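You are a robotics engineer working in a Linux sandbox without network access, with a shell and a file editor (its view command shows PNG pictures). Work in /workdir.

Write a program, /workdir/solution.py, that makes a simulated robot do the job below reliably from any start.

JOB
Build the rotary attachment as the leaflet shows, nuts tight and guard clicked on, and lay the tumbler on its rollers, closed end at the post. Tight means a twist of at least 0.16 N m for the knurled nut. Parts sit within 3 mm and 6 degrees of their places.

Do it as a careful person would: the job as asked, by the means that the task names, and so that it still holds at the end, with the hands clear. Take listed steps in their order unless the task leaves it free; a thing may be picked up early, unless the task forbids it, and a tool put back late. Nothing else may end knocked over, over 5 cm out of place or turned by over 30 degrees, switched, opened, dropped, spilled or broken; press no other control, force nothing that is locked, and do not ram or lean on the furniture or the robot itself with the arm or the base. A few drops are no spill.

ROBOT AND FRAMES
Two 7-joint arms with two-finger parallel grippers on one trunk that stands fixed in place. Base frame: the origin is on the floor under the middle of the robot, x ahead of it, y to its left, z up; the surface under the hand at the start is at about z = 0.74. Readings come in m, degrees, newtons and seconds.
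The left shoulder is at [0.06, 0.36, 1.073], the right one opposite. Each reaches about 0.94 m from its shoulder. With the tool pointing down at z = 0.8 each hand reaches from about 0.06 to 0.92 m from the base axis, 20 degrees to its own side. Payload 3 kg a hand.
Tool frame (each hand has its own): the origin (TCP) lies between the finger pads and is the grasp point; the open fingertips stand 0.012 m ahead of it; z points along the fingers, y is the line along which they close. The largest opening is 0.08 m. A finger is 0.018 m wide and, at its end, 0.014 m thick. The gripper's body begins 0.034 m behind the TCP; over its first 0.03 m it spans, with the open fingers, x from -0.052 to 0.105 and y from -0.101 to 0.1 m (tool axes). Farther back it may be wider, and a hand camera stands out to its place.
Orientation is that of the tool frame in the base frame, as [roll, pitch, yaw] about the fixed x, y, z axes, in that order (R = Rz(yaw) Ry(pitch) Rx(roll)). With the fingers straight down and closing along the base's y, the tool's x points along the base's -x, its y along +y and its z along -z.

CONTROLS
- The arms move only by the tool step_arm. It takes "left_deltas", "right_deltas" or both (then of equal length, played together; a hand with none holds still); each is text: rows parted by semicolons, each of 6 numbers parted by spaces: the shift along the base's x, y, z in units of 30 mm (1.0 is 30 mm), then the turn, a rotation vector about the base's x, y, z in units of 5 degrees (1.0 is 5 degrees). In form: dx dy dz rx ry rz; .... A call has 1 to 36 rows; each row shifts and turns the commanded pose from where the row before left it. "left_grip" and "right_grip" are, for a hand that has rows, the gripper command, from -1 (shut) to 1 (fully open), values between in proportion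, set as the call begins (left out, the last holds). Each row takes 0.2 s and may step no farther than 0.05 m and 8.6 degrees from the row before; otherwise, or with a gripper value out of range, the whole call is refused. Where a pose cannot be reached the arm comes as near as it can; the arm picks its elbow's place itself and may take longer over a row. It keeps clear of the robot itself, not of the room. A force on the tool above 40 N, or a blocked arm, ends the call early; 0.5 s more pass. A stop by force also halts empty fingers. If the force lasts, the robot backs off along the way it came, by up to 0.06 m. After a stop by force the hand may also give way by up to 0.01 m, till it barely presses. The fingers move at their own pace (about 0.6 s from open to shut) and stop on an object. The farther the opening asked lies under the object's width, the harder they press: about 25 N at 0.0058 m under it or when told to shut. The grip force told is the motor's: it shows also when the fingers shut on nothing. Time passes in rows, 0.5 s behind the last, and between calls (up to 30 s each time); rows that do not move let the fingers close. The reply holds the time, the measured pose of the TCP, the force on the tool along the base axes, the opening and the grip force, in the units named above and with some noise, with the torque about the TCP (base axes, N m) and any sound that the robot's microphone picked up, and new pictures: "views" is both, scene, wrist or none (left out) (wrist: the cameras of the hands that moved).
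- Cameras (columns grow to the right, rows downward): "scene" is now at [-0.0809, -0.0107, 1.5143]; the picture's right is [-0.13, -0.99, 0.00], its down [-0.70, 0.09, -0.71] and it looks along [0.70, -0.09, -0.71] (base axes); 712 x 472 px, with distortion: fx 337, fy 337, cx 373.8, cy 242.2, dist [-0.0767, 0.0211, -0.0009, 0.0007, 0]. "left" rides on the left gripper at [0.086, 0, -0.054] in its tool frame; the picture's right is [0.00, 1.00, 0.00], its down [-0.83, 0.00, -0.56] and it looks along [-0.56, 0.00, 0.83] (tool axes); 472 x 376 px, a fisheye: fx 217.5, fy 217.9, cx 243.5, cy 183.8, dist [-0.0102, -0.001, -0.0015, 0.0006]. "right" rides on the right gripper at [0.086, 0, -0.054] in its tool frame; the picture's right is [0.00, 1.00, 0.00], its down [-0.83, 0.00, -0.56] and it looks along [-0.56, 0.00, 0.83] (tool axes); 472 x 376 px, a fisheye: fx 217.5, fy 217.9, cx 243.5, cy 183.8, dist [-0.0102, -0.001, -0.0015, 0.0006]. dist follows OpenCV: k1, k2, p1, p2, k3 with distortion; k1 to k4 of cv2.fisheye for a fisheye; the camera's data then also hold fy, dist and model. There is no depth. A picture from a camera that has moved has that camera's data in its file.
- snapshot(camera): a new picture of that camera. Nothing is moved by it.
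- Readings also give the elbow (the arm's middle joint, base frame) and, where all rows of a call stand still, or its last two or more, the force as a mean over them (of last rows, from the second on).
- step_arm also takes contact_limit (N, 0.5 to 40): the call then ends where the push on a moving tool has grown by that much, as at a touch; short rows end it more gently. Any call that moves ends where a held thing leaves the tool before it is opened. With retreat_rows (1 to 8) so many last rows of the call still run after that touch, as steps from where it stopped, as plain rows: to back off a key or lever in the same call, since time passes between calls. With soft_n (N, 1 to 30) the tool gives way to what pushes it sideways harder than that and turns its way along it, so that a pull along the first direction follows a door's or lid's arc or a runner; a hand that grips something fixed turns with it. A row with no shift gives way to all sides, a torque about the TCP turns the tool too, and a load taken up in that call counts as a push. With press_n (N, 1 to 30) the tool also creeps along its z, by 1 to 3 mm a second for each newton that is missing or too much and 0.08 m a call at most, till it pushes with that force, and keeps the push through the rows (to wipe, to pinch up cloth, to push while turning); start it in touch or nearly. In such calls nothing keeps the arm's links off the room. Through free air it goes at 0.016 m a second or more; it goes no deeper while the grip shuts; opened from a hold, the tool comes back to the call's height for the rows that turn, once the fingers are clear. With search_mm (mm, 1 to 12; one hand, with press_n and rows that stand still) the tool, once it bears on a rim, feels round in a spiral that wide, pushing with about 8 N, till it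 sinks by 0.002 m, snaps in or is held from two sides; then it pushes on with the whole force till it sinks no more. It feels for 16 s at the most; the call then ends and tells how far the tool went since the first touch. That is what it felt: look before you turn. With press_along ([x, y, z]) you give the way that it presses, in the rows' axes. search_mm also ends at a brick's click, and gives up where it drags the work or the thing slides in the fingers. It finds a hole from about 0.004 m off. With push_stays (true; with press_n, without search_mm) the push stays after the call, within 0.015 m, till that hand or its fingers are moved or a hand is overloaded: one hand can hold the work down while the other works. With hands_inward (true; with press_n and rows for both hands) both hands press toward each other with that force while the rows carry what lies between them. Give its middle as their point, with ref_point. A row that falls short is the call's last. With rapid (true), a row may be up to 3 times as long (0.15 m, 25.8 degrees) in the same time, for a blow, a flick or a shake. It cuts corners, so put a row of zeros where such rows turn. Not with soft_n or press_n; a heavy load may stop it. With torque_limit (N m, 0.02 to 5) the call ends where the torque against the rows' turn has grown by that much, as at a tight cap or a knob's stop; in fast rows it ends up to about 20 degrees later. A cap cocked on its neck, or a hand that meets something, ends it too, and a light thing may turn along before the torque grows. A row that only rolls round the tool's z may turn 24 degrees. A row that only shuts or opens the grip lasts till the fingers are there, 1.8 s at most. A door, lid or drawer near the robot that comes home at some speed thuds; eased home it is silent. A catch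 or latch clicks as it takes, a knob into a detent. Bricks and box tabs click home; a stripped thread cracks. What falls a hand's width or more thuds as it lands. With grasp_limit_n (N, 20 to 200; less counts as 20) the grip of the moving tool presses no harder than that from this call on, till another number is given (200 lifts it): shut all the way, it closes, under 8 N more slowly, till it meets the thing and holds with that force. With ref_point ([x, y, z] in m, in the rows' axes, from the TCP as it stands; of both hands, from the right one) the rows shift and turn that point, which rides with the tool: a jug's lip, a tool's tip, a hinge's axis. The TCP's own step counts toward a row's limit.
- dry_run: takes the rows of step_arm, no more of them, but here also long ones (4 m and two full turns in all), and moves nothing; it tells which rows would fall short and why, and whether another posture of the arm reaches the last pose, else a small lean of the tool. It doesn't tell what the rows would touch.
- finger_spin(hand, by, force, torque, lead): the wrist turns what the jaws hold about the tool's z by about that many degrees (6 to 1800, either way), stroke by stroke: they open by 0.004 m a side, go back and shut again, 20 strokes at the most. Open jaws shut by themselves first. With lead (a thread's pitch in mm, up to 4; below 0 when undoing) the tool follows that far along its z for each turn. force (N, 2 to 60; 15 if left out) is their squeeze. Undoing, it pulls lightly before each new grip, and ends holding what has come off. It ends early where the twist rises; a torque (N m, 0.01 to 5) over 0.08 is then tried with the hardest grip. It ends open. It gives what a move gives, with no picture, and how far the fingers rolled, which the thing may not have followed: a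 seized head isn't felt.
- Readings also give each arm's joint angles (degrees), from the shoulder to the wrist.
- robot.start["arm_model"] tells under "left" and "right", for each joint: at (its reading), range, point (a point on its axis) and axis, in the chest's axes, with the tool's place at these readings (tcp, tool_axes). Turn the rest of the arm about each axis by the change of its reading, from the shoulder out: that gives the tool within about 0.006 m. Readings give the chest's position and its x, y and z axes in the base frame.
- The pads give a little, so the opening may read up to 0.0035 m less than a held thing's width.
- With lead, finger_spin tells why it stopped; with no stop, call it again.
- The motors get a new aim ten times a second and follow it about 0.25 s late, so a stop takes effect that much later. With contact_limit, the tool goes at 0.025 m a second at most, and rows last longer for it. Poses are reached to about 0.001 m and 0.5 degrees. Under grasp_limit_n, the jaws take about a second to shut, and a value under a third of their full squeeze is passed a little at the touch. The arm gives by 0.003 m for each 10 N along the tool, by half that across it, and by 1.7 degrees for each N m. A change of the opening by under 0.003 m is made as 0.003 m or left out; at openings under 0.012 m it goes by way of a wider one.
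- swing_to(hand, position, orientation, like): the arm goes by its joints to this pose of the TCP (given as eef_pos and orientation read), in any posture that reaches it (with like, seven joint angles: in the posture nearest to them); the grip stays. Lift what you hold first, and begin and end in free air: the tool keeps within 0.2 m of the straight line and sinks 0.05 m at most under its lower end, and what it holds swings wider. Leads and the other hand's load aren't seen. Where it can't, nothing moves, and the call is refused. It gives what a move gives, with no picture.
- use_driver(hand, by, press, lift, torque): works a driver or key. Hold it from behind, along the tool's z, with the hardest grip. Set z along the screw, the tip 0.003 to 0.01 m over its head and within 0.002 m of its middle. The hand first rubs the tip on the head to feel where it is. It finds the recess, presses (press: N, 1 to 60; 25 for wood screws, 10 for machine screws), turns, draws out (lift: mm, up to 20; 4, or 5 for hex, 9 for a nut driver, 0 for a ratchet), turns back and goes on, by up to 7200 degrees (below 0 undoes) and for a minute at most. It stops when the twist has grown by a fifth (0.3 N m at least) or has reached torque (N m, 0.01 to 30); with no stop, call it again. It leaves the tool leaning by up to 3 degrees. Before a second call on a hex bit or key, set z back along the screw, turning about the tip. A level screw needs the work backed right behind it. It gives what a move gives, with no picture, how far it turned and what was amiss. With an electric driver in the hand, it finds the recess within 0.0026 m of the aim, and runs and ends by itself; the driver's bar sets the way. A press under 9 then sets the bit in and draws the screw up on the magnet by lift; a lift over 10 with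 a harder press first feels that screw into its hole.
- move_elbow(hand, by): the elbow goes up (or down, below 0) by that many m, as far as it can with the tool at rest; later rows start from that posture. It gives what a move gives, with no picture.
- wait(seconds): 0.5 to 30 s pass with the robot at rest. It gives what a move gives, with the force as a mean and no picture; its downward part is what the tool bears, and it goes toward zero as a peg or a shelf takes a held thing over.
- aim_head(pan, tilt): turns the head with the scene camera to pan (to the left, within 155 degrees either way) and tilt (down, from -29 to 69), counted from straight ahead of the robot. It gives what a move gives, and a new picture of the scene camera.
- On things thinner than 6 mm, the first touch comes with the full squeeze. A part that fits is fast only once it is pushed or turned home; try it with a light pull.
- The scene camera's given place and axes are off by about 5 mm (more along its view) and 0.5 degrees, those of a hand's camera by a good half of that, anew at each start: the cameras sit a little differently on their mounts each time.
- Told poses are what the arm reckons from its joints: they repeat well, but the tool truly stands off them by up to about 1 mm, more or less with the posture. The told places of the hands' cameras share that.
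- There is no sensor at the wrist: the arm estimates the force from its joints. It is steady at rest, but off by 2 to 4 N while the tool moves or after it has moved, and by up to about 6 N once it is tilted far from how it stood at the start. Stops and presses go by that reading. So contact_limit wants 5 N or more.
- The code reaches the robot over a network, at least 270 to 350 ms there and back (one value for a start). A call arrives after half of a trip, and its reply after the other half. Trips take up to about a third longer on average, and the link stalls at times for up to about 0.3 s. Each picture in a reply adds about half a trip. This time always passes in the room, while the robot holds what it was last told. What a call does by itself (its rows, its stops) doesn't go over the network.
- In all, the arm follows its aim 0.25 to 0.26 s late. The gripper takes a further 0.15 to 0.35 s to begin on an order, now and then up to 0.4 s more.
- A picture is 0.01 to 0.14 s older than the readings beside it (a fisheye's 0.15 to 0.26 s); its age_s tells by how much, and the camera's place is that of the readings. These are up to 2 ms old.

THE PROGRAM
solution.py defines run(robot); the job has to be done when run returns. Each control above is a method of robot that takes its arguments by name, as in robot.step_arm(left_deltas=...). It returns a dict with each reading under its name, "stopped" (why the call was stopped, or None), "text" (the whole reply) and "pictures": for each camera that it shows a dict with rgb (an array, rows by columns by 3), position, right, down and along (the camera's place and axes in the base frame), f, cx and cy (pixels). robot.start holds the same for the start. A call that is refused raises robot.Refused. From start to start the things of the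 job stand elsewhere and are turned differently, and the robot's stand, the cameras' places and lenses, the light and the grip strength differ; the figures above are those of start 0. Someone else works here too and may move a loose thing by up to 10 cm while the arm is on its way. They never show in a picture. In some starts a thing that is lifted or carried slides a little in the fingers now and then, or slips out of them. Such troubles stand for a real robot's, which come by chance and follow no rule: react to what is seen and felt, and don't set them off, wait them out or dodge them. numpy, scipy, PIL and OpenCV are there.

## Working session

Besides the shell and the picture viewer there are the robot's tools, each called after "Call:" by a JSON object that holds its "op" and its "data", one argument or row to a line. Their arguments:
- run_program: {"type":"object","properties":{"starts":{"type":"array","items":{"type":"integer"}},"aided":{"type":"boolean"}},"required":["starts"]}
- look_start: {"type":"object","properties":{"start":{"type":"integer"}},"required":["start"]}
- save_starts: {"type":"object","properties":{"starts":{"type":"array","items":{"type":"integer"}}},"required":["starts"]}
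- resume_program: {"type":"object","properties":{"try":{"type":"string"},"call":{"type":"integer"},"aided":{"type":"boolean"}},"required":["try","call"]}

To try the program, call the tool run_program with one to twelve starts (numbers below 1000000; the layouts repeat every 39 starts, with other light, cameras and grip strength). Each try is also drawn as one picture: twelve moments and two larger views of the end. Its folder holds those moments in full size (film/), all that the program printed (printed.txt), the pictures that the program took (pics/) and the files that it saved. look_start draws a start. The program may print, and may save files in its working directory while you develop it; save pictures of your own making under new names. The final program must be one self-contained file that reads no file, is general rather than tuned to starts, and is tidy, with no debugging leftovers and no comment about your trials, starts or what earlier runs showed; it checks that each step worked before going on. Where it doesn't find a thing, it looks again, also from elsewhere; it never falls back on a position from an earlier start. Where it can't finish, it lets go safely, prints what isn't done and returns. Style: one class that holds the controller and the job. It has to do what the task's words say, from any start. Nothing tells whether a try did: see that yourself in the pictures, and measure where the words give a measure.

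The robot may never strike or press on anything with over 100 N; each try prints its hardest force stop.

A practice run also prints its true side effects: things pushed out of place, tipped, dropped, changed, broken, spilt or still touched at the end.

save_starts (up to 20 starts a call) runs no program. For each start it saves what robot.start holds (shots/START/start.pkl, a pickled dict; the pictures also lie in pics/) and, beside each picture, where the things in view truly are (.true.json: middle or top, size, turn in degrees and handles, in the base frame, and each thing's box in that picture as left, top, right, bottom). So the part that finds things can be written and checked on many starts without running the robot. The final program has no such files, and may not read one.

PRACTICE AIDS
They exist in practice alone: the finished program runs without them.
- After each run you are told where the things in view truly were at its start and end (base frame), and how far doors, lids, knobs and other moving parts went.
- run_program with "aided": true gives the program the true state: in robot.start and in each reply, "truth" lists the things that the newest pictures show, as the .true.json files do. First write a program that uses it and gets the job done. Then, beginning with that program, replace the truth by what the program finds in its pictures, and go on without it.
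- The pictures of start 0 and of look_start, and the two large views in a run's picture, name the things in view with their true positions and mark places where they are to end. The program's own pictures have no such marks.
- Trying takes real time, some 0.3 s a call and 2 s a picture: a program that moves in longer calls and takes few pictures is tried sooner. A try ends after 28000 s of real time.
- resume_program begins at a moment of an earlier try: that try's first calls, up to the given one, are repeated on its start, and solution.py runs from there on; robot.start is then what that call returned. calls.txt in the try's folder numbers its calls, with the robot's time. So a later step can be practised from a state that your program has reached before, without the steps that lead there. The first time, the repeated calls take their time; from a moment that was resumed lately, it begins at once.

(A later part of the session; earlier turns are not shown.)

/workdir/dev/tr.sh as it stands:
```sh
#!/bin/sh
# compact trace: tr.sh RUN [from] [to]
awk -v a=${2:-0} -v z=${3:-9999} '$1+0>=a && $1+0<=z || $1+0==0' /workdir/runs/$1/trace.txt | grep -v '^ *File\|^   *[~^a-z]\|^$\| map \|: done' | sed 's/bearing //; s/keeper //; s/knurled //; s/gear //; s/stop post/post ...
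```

```bash
cd /workdir/dev; ./tr.sh 019_start76 78 135 | cut -c1-120; ./tr.sh 019_start61 105 125| cut -c1-120; python lg.py 019_start61 111 115; grep -h -A3 "take stop post" ../runs/01[689]*/trace.txt | grep -v "held\|base" | cut -c1-120 | head -30
```

```text
 78 283.9 confirm(moved 0.4) guard q0.84 [638 -208 767] err [-0.9 1.6 0. ] yaw -0.2/0.0 t 0.0/0
 78 283.9 take block left hop cost 12.2 leans [8, 8, 30] tight 0
 80 292.6 confirm(moved 2.8) block q0.67 [723 378 758] err [-0.7 -1.5 0.6] yaw 58.0/58.0 t 0.0/0
 87 309.8 confirm(moved 1.0) block q0.74 [675 248 758] err [-0.1 -0.4 0.6] yaw -60.1/-60.0 t 0.0/0
 87 309.8 take block right final cost 6.6 leans [30, 30] tight 0
 89 321.0 confirm(moved 0.4) block q0.85 [675 247 758] err [-0.5 -0.6 0.6] yaw 119.1/-60.0 t 0.0/0
 93 330.8 held(slid [4.6 0.1 -0. ] 21.0) block q0.82 [859 -57 836] err [-5. -0.2 -2. ] yaw 86.3/-93.0 t 21.0/0
 93 330.8 base(True moved [-2.1 0.9] 0.43) base q0.71 [844 64 779] err [-3.2 -0.2 2.5] yaw -94.0/-94.0 t 0.0/0
 93 330.8 * the hand has no room to bring the block home as it is held
 97 343.3 confirm(moved 8.2) block q0.86 [710 -84 757] err [-1.3 -2.2 -0. ] yaw 0.0/180.0 t 90.0/90
 99 353.9 confirm(moved 1.8) block q0.76 [710 -82 757] err [-0.6 -0.5 0. ] yaw -0.7/180.0 t 90.0/90
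 102 365.6 confirm(moved 2.2) block q0.61 [782 375 758] err [-1.3 -2. 0.6] yaw -103.5/75.0 t 0.0/0
 102 365.6 take block left hop cost 12.5 leans [8, 8, 30] tight 0
 103 369.6 confirm(moved 1.3) block q0.71 [783 374 758] err [-0.3 -2.7 0.6] yaw 74.9/75.0 t 0.0/0
 110 387.9 confirm(moved 0.4) block q0.76 [674 248 758] err [0.1 -0.4 0.6] yaw -59.2/-60.0 t 0.0/0
 112 398.1 confirm(moved 1.4) block q0.62 [709 -82 757] err [-2. -0.5 -0. ] yaw -0.4/180.0 t 90.0/90
 114 408.2 confirm(moved 0.2) block q0.53 [674 248 758] err [-0.1 -0.4 0.6] yaw -56.9/-60.0 t 0.0/0
 114 408.2 take block right final cost 6.3 leans [30, 30] tight 0
 116 419.0 confirm(moved 0.6) block q0.83 [674 248 758] err [0.5 -0.3 0.6] yaw 120.0/-60.0 t 0.0/0
 120 424.7 STOP stopped in row 13 (right hand): the held thing left the tool; the commanded pose is now the measured one
 120 428.1 * the block slipped out of the fingers
 124 447.3 take block left rough cost 18.5 leans [0, 9, 30] tight 1
 126 464.6 confirm(moved 3.6) block q0.66 [759 26 748] err [-1.3 -0.7 -3. ] yaw -1.9/-161.0 t 90.0/81
 126 464.6 take block left rough cost 19.3 leans [0, 0, 30] tight 1
 127 476.5 confirm(moved 3.4) block q0.77 [758 27 751] err [-1.6 -0.4 0.4] yaw 19.9/-161.0 t 82.2/81
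 127 476.5 take block left rough cost 19.1 leans [0, 8, 30] tight 1
 128 488.5 confirm(moved 1.8) block q0.66 [760 27 752] err [0.1 -0.1 0.7] yaw 7.7/-161.0 t 79.3/81
 128 488.5 take block left rough cost 19.2 leans [0, 11, 30] tight 1
 129 500.5 confirm(moved 1.7) block q0.76 [759 27 751] err [-1.3 -0.4 -0.2] yaw 24.1/-161.0 t 81.6/81
 106 323.4 held(slid [0.5 -0.1 -1.3] 0.1) bar q0.82 [747 -140 828] err [0.5 -0.2 1.7] yaw -89.6/90.0 t 0.3/1
 106 323.4 base(True moved [1.2 0.3] 0.07) base q0.67 [747 -21 779] err [0.5 -0.2 3.4] yaw -89.6/-90.0 t 0.1/0
 110 330.9 base(True moved [0.4 0.5] 0.10) base q0.68 [748 -21 779] err [0.9 0.2 3.1] yaw -89.5/-90.0 t 0.0/0
 110 330.9 sits(True off 0.8) bar q0.78 [748 -139 795] err [-0. 0.6 1.2] yaw -89.5/90.0 t 2.4/0
 110 330.9 take nut right final cost 3.0 leans [22, 22] tight 0
 111 338.7 confirm(moved 0.8) nut q0.78 [593 -46 753] err [0.7 -0.1 0.6] yaw 29.9/-91.0 t 0.0/0
 114 348.5 * the fingers did not close on the nut as they should
 116 351.7 take nut right final cost 4.5 leans [22, 22] tight 0
 117 353.3 confirm(moved 1.0) nut q0.78 [594 -46 753] err [0.6 0.4 0.6] yaw 29.9/-91.0 t 0.0/0
 121 365.4 held(slid [-0.8 -0.1 -0.3] 0.0) nut q0.71 [746 34 830] err [-0.7 1.1 0.1] yaw 150.4/29.0 t 0.1/1
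 121 365.4 base(True moved [0.1 -0.3] 0.05) base q0.58 [748 -21 779] err [1. -0.1 2.8] yaw -89.5/-90.0 t 0.0/0
 123 368.6 * the nut is held up 7 mm above its place
 ENTRY = lambda b: b.work()
TypeError: 'map' object is not subscriptable
111 338.7 r take>take>travel 31 [-153.1   94.6  -40.7  -17.    20.  -148.5] {'right_grip': -0.2, 'views': 'wrist'} -> [593.9 -45.8 816.4] F [0.9, 0.3, 0.1] w32.3  
112 340.1 r take>take>home_in 2 [  0.8   0.4 -19.9  -0.1  -0.   -0. ] {} -> [595.7 -45.3 796.6] F [-1.2, 0.1, 1.3] w32.3  
113 342.7 r take>take>move 8 [ -0.2   0.1 -35.   -0.1  -0.   -0. ] {'contact_limit': 9} -> [594.3 -44.9 761. ] F [0.8, 1.3, 0.7] w32.3  
114 348.5 r take>take>grip 1 [0. 0. 0. 0. 0. 0.] {'right_grip': -1.0} -> [595.8 -47.3 761.1] F [1.2, -2.1, 0.1] w25.9  
115 349.9 r recover>let_go>grip 1 [0. 0. 0. 0. 0. 0.] {'right_grip': -0.19} -> [594.9 -45.4 761.4] F [1.0, -0.1, 0.5] w32.9  
 461 1326.3 take stop post right final cost 0.5 leans [0, 0] tight 0
 463 1335.6   confirm(moved 1.4) stop post q0.79 [ 595 -112  793] err [-0.2 -1.8 -0.3] yaw 59.9/0.0 tilt 0.0/0
--
 356 1163.4 take stop post right final cost 0.6 leans [7, 8] tight 0
 358 1173.1   confirm(moved 1.2) stop post q0.80 [643 -62 793] err [-1.8 -1.9 -0.3] yaw 59.8/0.0 tilt 0.0/0
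--
 372 1168.0 take stop post left final cost 0.3 leans [0, 0] tight 0
 373 1172.2   confirm(moved 2.8) stop post q0.83 [596  41 793] err [ 1.2  0.7 -0.3] yaw -150.2/0.0 tilt 0.0/0
--
 268  748.8 take stop post left final cost 0.3 leans [8, 7] tight 0
 269  753.2   confirm(moved 2.6) stop post q0.78 [646  90 793] err [ 1.4  0.3 -0.3] yaw -150.2/0.0 tilt 0.0/0
--
 366 1048.9 take stop post right final cost 1.1 leans [15, 15] tight 0
 368 1061.8   confirm(moved 3.0) stop post q0.80 [647 -11 793] err [ 2.1 -0.7 -0.2] yaw 149.8/0.0 tilt 1.0/0
--
  51  178.3 take stop post right hop cost 2.0 leans [0, 0] tight 0
  53  187.1   confirm(moved 0.9) stop post q0.76 [695 -11 793] err [ 0.1 -0.8 -0.3] yaw 74.7/0.0 tilt 0.0/0
  60  202.1   confirm(moved 0.3) stop post q0.80 [ 638 -280  788] err [-0.1 -0.3 -0.3] yaw 45.0/-30.0 tilt 0.0/0
  60  202.1 take gear guard right hop cost 0.5 leans [0, 0] tight 0
```

```bash
cd /workdir; ls; wc -l parts/*
```

```text
build.sh
dev
parts
pics
runs
shots
solution.py
src
start0
  198 parts/a_geom.py
  123 parts/b_parts.py
  290 parts/c_vision.py
  348 parts/d_plan.py
  484 parts/e_job.py
  320 parts/f_job.py
 1763 total
Run 018 (aided 1,7,8,15,16,37): 1,16 ok. Found: neighbour's grey parts beyond yellow tape missed by carve; nut stroke pivot drift drags base; sight_base fallback weak; tumbler q low (mirror/table edges); false 5deg slide on end-on block; far blocks need rough grasps; rollers in 37 need closing tilt. dev/v9.py = height map picture, v10.py stroke misses
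```

```bash
cd /workdir; cat parts/a_geom.py parts/b_parts.py
```

```text
"""Builds the rotary attachment in the leaflet's order and lays the tumbler on its rollers.

Every part has a model made of boxes and rods. The hand cameras find the parts by colour and fit the
models to the edges in the pictures; the same models give a height map against which grasps, paths
and hand-overs are planned. Each part is looked at before it is taken, in the hand above its pins,
and again when it is seated.
"""
import itertools
import math
from functools import lru_cache
from types import SimpleNamespace as Record

import cv2
import numpy as np
from scipy.spatial.transform import Rotation

MM = 0.001
X, Y, Z = np.eye(3)
TABLE = 0.74
HANDS = {'left': 1, 'right': -1}


# ---------------------------------------------------------------------------------------- geometry

def frame(at=(0, 0, 0), turn=None):
    """A rigid transform from a position and a rotation matrix."""
    T = np.eye(4)
    T[:3, 3] = at
    if turn is not None:
        T[:3, :3] = turn
    return T


def rot(axis, degrees):
    """The rotation matrix for a turn about a unit axis."""
    return cv2.Rodrigues(np.asarray(axis, float) * math.radians(degrees))[0]


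def rotvec(turn):
    return Rotation.from_matrix(turn).as_rotvec()


def swing(start, end):
    """The smallest rotation that takes one unit vector to another."""
    axis = np.cross(start, end)
    if np.linalg.norm(axis) < 1e-9:
        axis = np.cross(start, np.roll(start, 1) + [0.1, 0.2, 0.3])
    return rot(unit(axis), angle(start, end))


def angle(a, b):
    return math.degrees(math.acos(np.clip(np.dot(a, b), -1, 1)))


def unit(v):
    v = np.asarray(v, float)
    return v / (np.linalg.norm(v, axis=-1, keepdims=True) + 1e-12)


def inverse(T):
    return frame(-T[:3, :3].T @ T[:3, 3], T[:3, :3].T)


def carry(T, points):
    return np.asarray(points, float) @ T[:3, :3].T + T[:3, 3]


def shifted(T, shift):
    return frame(T[:3, 3] + shift, T[:3, :3])


def turned(T, turn, pivot):
    """A pose rotated about a point."""
    return frame(pivot + turn @ (T[:3, 3] - pivot), turn @ T[:3, :3])


def box(stuff, x, y, z):
    """A box from its bounds in millimetres."""
    bounds = np.sort(np.array([x, y, z], float)) * MM
    return Record(stuff=stuff, round=False, pose=frame(bounds.mean(1)), half=(bounds[:, 1] - bounds[:, 0]) / 2)


def rod(stuff, diameter, x, y, z):
    """A cylinder in millimetres; of x, y and z the one along its axis is a (low, high) pair."""
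    axis = [np.ndim(v) for v in (x, y, z)].index(1)
    low, high = (x, y, z)[axis]
    turn = np.roll(np.eye(3), axis + 1, axis=0)
    return Record(stuff=stuff, round=True, pose=frame([np.mean(v) * MM for v in (x, y, z)], turn),
                  half=np.array([diameter, diameter, high - low]) * MM / 2)


def moved(solid, T):
    return Record(stuff=solid.stuff, round=solid.round, pose=T @ solid.pose, half=solid.half)


def gather(placed):
    """Packs (shape, pose) pairs into arrays of solids in the base frame."""
    rows = [(i, solid, pose @ solid.pose) for i, (shape, pose) in enumerate(placed) for solid in shape]
    poses = np.array([r[2] for r in rows])
    return Record(owner=np.array([r[0] for r in rows]), stuff=np.array([r[1].stuff for r in rows]),
                  round=np.array([r[1].round for r in rows]), half=np.array([r[1].half for r in rows]),
                  R=poses[:, :3, :3], at=poses[:, :3, 3])


def cast(solids, origin, rays):
    """The first solid on each ray (-1 for none), the distance to it and its normal there."""
    o = np.einsum('mji,mj->mi', solids.R, origin - solids.at)
    reach = np.linalg.norm(solids.half, axis=1)[:, None]
    ahead = (solids.at - origin) @ rays.T
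    m, n = np.nonzero((ahead > -reach) & ((o * o).sum(1)[:, None] - ahead ** 2 < reach ** 2))
    o, h, is_round = o[m], solids.half[m], solids.round[m]
    d = np.einsum('kji,kj->ki', solids.R[m], rays[n])
    d[np.abs(d) < 1e-9] = 1e-9
    enter, leave = (-np.sign(d) * h - o) / d, (np.sign(d) * h - o) / d
    a, b = (d[:, :2] ** 2).sum(1), (d[:, :2] * o[:, :2]).sum(1)
    root = np.sqrt(np.maximum(b * b - a * ((o[:, :2] ** 2).sum(1) - h[:, 0] ** 2), 0))
    enter[is_round, :2] = ((-b - root) / a)[is_round, None]
    leave[is_round, :2] = ((-b + root) / a)[is_round, None]
    t, face = enter.max(1), enter.argmax(1)
    hits = np.nonzero((t < leave.min(1)) & (t > 0))[0]
    hits = hits[np.argsort(-t[hits])]
    first = np.full(len(rays), -1)
    first[n[hits]] = hits
    seen = first >= 0
    k = first[seen]
    local = np.eye(3)[face[k]] * -np.sign(d[k])
    curved = is_round[k] & (face[k] < 2)
    local[curved] = unit((o[k] + t[k, None] * d[k]) * [1, 1, 0])[curved]
    index, distance, normal = np.full(len(rays), -1), np.full(len(rays), 9.0), np.zeros((len(rays), 3))
    index[seen], distance[seen], normal[seen] = m[k], t[k], np.einsum('kij,kj->ki', solids.R[m[k]], local)
    return index, distance, normal


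def from_above(shape, pose, xs, ys):
    """The height (-1 where there is none) and the stuff of a shape over a grid."""
    eye = pose[:3, 3] + 100 * Z
    grid = np.stack(np.meshgrid(xs, ys, [pose[2, 3]], indexing='ij'), -1).reshape(-1, 3)
    solids = gather([(shape, pose)])
    rays = unit(grid - eye)
    index, distance, _ = cast(solids, eye, rays)
    height = np.where(index >= 0, eye[2] + distance * rays[:, 2], -1)
    stuff = np.where(index >= 0, solids.stuff[index], '')
    return height.reshape(len(xs), -1).astype(np.float32), stuff.reshape(len(xs), -1)


def gap(shape, points):
    """The signed distance of points from a shape."""
    least = np.full(points.shape[:-1], np.inf)
    for solid in shape:
        local = carry(inverse(solid.pose), points)
        q = np.abs(local) - solid.half
        if solid.round:
            q = np.stack([np.hypot(local[..., 0], local[..., 1]) - solid.half[0], q[..., 2]], -1)
        least = np.minimum(least, np.linalg.norm(np.maximum(q, 0), axis=-1) + np.minimum(q.max(-1), 0))
    return least


def skin(shape, pitch):
    """Points spread over the surfaces of a shape."""
    points = []
    for solid in shape:
        axes = [np.linspace(-1, 1, int(2 * h / pitch) + 2) for h in solid.half]
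        grid = np.stack(np.meshgrid(*axes), -1).reshape(-1, 3)
        grid = grid[np.abs(grid).max(1) == 1]
        if solid.round:
            grid[:, :2] = unit(grid[:, :2]) * np.abs(grid[:, :2]).max(1, keepdims=True)
        points.append(carry(solid.pose, grid * solid.half))
    return np.vstack(points)


def creases(shape, eye, pitch):
    """Points and directions along the edges and outlines of a shape, for an eye in its frame."""
    points, tangents = [], []
    for solid in shape:
        radius, _, height = solid.half
        if solid.round:
            angles = np.linspace(0, 2 * np.pi, int(np.clip(2 * np.pi * radius / pitch, 6, 80)), endpoint=False)
            ring = np.stack([np.cos(angles), np.sin(angles), 0 * angles], 1)
            for end in (height, -height) if height > 0.3 * MM else (0,):
                points.append(carry(solid.pose, ring * radius + end * Z))
                tangents.append(ring[:, [1, 0, 2]] * [-1, 1, 0] @ solid.pose[:3, :3].T)
            ex, ey, _ = (eye - solid.pose[:3, 3]) @ solid.pose[:3, :3]
            spread = math.acos(min(1, radius / (math.hypot(ex, ey) + 1e-9)))
            sides = [math.atan2(ey, ex) + side * spread for side in (1, -1)]
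            lines = [(2, radius * np.array([[math.cos(a), math.sin(a), 0] for a in sides]))]
        else:
            corners = np.array([[0, 1, 1], [0, 1, -1], [0, -1, 1], [0, -1, -1]])
            lines = [(axis, np.roll(corners, axis, 1) * solid.half) for axis in range(3)]
        for axis, starts in lines:
            if solid.half[axis] > 0.3 * MM:
                count = int(np.clip(2 * solid.half[axis] / pitch, 2, 60))
                local = np.repeat(starts[:, None], count, 1)
                local[..., axis] = ((np.arange(count) + 0.5) / count * 2 - 1) * solid.half[axis]
                points.append(carry(solid.pose, local.reshape(-1, 3)))
                tangents.append(np.tile(solid.pose[:3, axis], (len(points[-1]), 1)))
    return np.vstack(points), np.vstack(tangents)


# ------------------------------------------------------------------------------------------- parts

SIDES = (1, -1)
PLATE_TOP = 14
ROWS = (-54.5, 118.5)
LYING = rot(Y, 90)


def kind_of(name, stuff, shape, rests=(Z,), halves=False, pinches=(), seats=(), sign=None, loose=False, entry=(0, 0, 0)):
    """A kind of thing.

    stuff: the colour it is found by; rests: the own axes that can point up; halves: whether half a
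    turn about its z leaves it the same; pinches: (point in mm, closing axis, width in mm, cost);
    seats: its places in the plate's frame; sign: the shape to scan for, if not the whole;
    loose: whether it often lies askew; entry: where it is lowered to, from its seat, in mm.
    """
    is_round = all(solid.round for solid in shape)
    points = skin(shape, 4 * MM)
    turns = range(0, 360, 15) if is_round else (0, 180) if halves else (0,)
    return Record(name=name, stuff=stuff, shape=shape, rests=rests, round=is_round, pinches=pinches,
                  turns=np.array([frame(turn=rot(Z, a)) for a in turns]), seats=seats, sign=sign or shape,
                  loose=loose, entry=np.array(entry) * MM, skin=points,
                  pivot=next(solid for solid in shape if solid.stuff == stuff).pose[:3, 3], middle=(points.min(0) + points.max(0)) / 2,
                  radius=np.linalg.norm(np.ptp(points, axis=0)) / 2)


def seat(u, v, height, turn=None):
    return frame(np.array([u, v, PLATE_TOP + height]) * MM, turn)


def pins(diameter, us, vs, top):
    return [rod('steel', diameter, u, v, (13, top)) for u in us for v in vs]


BASE = kind_of('base', 'blue', [box('blue', (-140, 140), (-60, 60), (3, 13.3))]
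               + pins(4.5, [-113.5], (29, -29), 27) + pins(4, [-80], (50, -50), 24) + pins(5.5, [90.5], [0], 36)
               + pins(4.5, ROWS, (35, -35), 58) + pins(4, ROWS, (13, -13), 25) + pins(5.5, ROWS, [0], 73),
               sign=[box('blue', (-140, 140), (-60, 60), (3, 13.3))])
TRAY = kind_of('tray', 'white', [box('white', (-45, 45), (-129, 129), (0, 5))]
               + [box('white', (22 * s, 31 * s), (20, 122), (5, 13)) for s in SIDES]
               + [rod('steel', 4, 0, y, (5, top)) for y, top in ((0, 12), (-55, 12), (-105, 22))],
               sign=[box('white', (-45, 45), (-129, 129), (0, 5))])
LEAFLET = kind_of('leaflet', 'white', [moved(box('white', (0, 1), (-211, 211), (0, 297)), frame(2 * MM * Z, rot(Y, 30)))],
                  sign=[box('white', (0, 16), (-211, 211), (0, 4))])
CRADLE = kind_of('cradle', 'white', [box('white', (-50, 68), (-29, 29), (0, 4))]
                 + [box('white', x, (-29, 29), (4, 10)) for x in ((-42, -30), (48, 60))]
                 + [box('white', x, (13.5 * s, 20 * s), (10, 25)) for x in ((-42, -30), (48, 60)) for s in SIDES])
BLOCK = kind_of('bearing block', 'brass', [box('brass', (-8, 8), (-17, 17), (0, 26))]
                + [box('brass', (-8, 8), (5.5 * s, 17 * s), (26, 35)) for s in SIDES]
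                + [rod('dark', 5.5, 0, 11 * s, z) for s in SIDES for z in ((35, 35.1), (-0.1, 0))],
                rests=(Z, X, Y, -Z), halves=True,
                pinches=[((0, 0, 25), X, 16, 0), ((0, 0, 17), X, 16, 0.6), ((0, 0, 20), Y, 34, 1)],
                seats=[seat(u, v, 0) for u in ROWS for v in (24, -24)])
MOTOR = kind_of('motor', 'black', [box('steel', (-21, 21), (-36, 36), (0, 8)), box('black', (-13, 13), (-20.4, 20.4), (8, 46)),
                                   box('white', (-10.3, 10.3), (-7.1, 7.1), (46, 46.1)),
                                   rod('steel', 5, (21, 29), 0, 24.5), rod('white', 19, (29, 39), 0, 24.5)]
                + [box('steel', (13 * s, 21 * s), (-21, 21), (8, 46)) for s in SIDES]
                + [rod('dark', 6.6, 0, 29 * s, (8, 8.1)) for s in SIDES],
                rests=(Z, X, -Z),
                pinches=[((0, 0, 32), Y, 41, 0), ((0, 0, 43), X, 42, 1)]
                + [((0, y * s, z), X, 42, 3) for y, z in ((16, 40), (20, 30), (20, 18)) for s in SIDES],
                seats=[seat(-113.5, 0, 0)])
ROLLER = kind_of('roller', 'black', [rod('black', 26, 0, 0, (-65.5, 84)), rod('white', 30.5, 0, 0, (-107.5, -97.5)),
                                     rod('steel', 8, 0, 0, (-97.5, -65.5)), rod('steel', 8, 0, 0, (84, 108.5))],
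                 rests=(X,), loose=True, pinches=[((0, 0, 8 + d), Y, 26, abs(d) / 40) for d in (0, -20, 20, -55, 60)],
                 seats=[seat(23.5, v, 30, LYING) for v in (24, -24)])
BAR = kind_of('keeper bar', 'red', [box('red', (-8, 8), (-42.8, 42.8), (0, 10.3))]
              + [rod('dark', d, 0, y, (10.3, 10.4)) for d, y in ((6.5, 0), (5.5, 35), (5.5, -35))],
              rests=(Z, X), halves=True, loose=True,
              pinches=[((0, y, 8), X, 16, abs(y) / 25) for y in (0, 14, -14, 30, -30)], seats=[seat(u, 0, 35) for u in ROWS])
NUT = kind_of('knurled nut', 'black', [rod('black', 21.6, 0, 0, (4.6, 15)), rod('steel', 12, 0, 0, (0, 4.6)),
                                       rod('dark', 6, 0, 0, (15, 15.1)), rod('dark', 6, 0, 0, (-0.1, 0))],
              rests=(Z, unit(X + Z), X, -Z), loose=True, pinches=[((0, 0, 11), Y, 22, 0)], seats=[seat(u, 0, 45) for u in ROWS], entry=(0, 0, 6))
GUARD = kind_of('gear guard', 'yellow', [box('yellow', (-9.5, 9.5), (-56, 56), (50, 54))]
                + [box('yellow', (-9.5, 9.5), (42 * s, 56 * s), (0, 50)) for s in SIDES],
                rests=(Z, X, -Z), halves=True,
                pinches=[((0, y, 53), X, 19, abs(y) / 60) for y in (0, 33, -33)]
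                + [((0, 49 * s, 50), X, 19, 0.4) for s in SIDES] + [((0, 49 * s, 25), Y, 14, 2) for s in SIDES],
                seats=[seat(-80, 0, 0)])
POST = kind_of('stop post', 'green', [rod('white', 10, 0, 0, (0, 1.6)), rod('white', 13.9, 0, 0, (1.6, 78)), rod('green', 13.9, 0, 0, (78, 95.5))],
               rests=(Z, X), pinches=[((0, 0, 84), Y, 14, 0), ((0, 0, 62), Y, 14, 0.5)], seats=[seat(90.5, 0, 0)])
TUMBLER = kind_of('tumbler', 'black', [rod('mirror', 57, 0, 0, (0, 112)), rod('black', 53.8, 0, 0, (112, 112.1))],
                  rests=(Z, X), pinches=[((0, 0, z), Y, 56, (z - 56) / 40) for z in (56, 75, 85, 92, 99)],
                  seats=[seat(82.5, 0, 63.2, LYING.T)], entry=(-7, 0, 0))
ORDER = (BLOCK, MOTOR, ROLLER, BAR, NUT, GUARD, POST, TUMBLER)

HAND_BODY = [box('hand', (-21, 21), (-103, 103), (-100, -34)), box('hand', (20, 105), (-13, 13), (-85, -40)),
             box('hand', (-52, -20), (-25, 25), (-85, -38)), rod('hand', 96, 0, 0, (-260, -100))]


def fingers(opening, grow=0):
    """Both fingers in the tool frame at an opening (m), thickened by some millimetres."""
    inner = opening / MM / 2
    pieces = ((9, 0, 14.5, -6, 12), (9.5, 4, 21, -14, -5), (10.5, 3, 28, -34, -14))
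    return [box('hand', (-w - grow, w + grow), (s * (inner + near), s * (inner + far + grow)), (back - grow, tip + grow))
            for w, near, far, back, tip in pieces for s in SIDES]


def resting(kind, up, yaw, at):
    """The pose of a thing that stands over a point with the given own axis up."""
    turn = rot(Z, yaw) @ swing(up, Z)
    centre = turn @ kind.middle
    return frame(np.asarray(at) - [centre[0], centre[1], (kind.skin @ turn[2]).min()], turn)


def middle(thing):
    return carry(thing.pose, thing.kind.middle)


def mismatch(kind, a, b):
    """The distance (m) and the angle (degrees) between two poses of a thing, symmetry allowed for."""
    distance = np.linalg.norm(carry(a, kind.middle) - carry(b, kind.middle))
    if kind.round:
        return distance, angle(a[:3, 2], b[:3, 2])
    return distance, math.degrees(min(np.linalg.norm(rotvec((a @ turn)[:3, :3] @ b[:3, :3].T)) for turn in kind.turns))


def overlap(a, b):
    """Whether two things would be in the same place."""
    inside = gap(b.kind.shape, carry(inverse(b.pose) @ a.pose, a.kind.skin)).min() < -4 * MM
    return inside or (a.kind is b.kind and np.linalg.norm(middle(a) - middle(b)) < 0.012)
```

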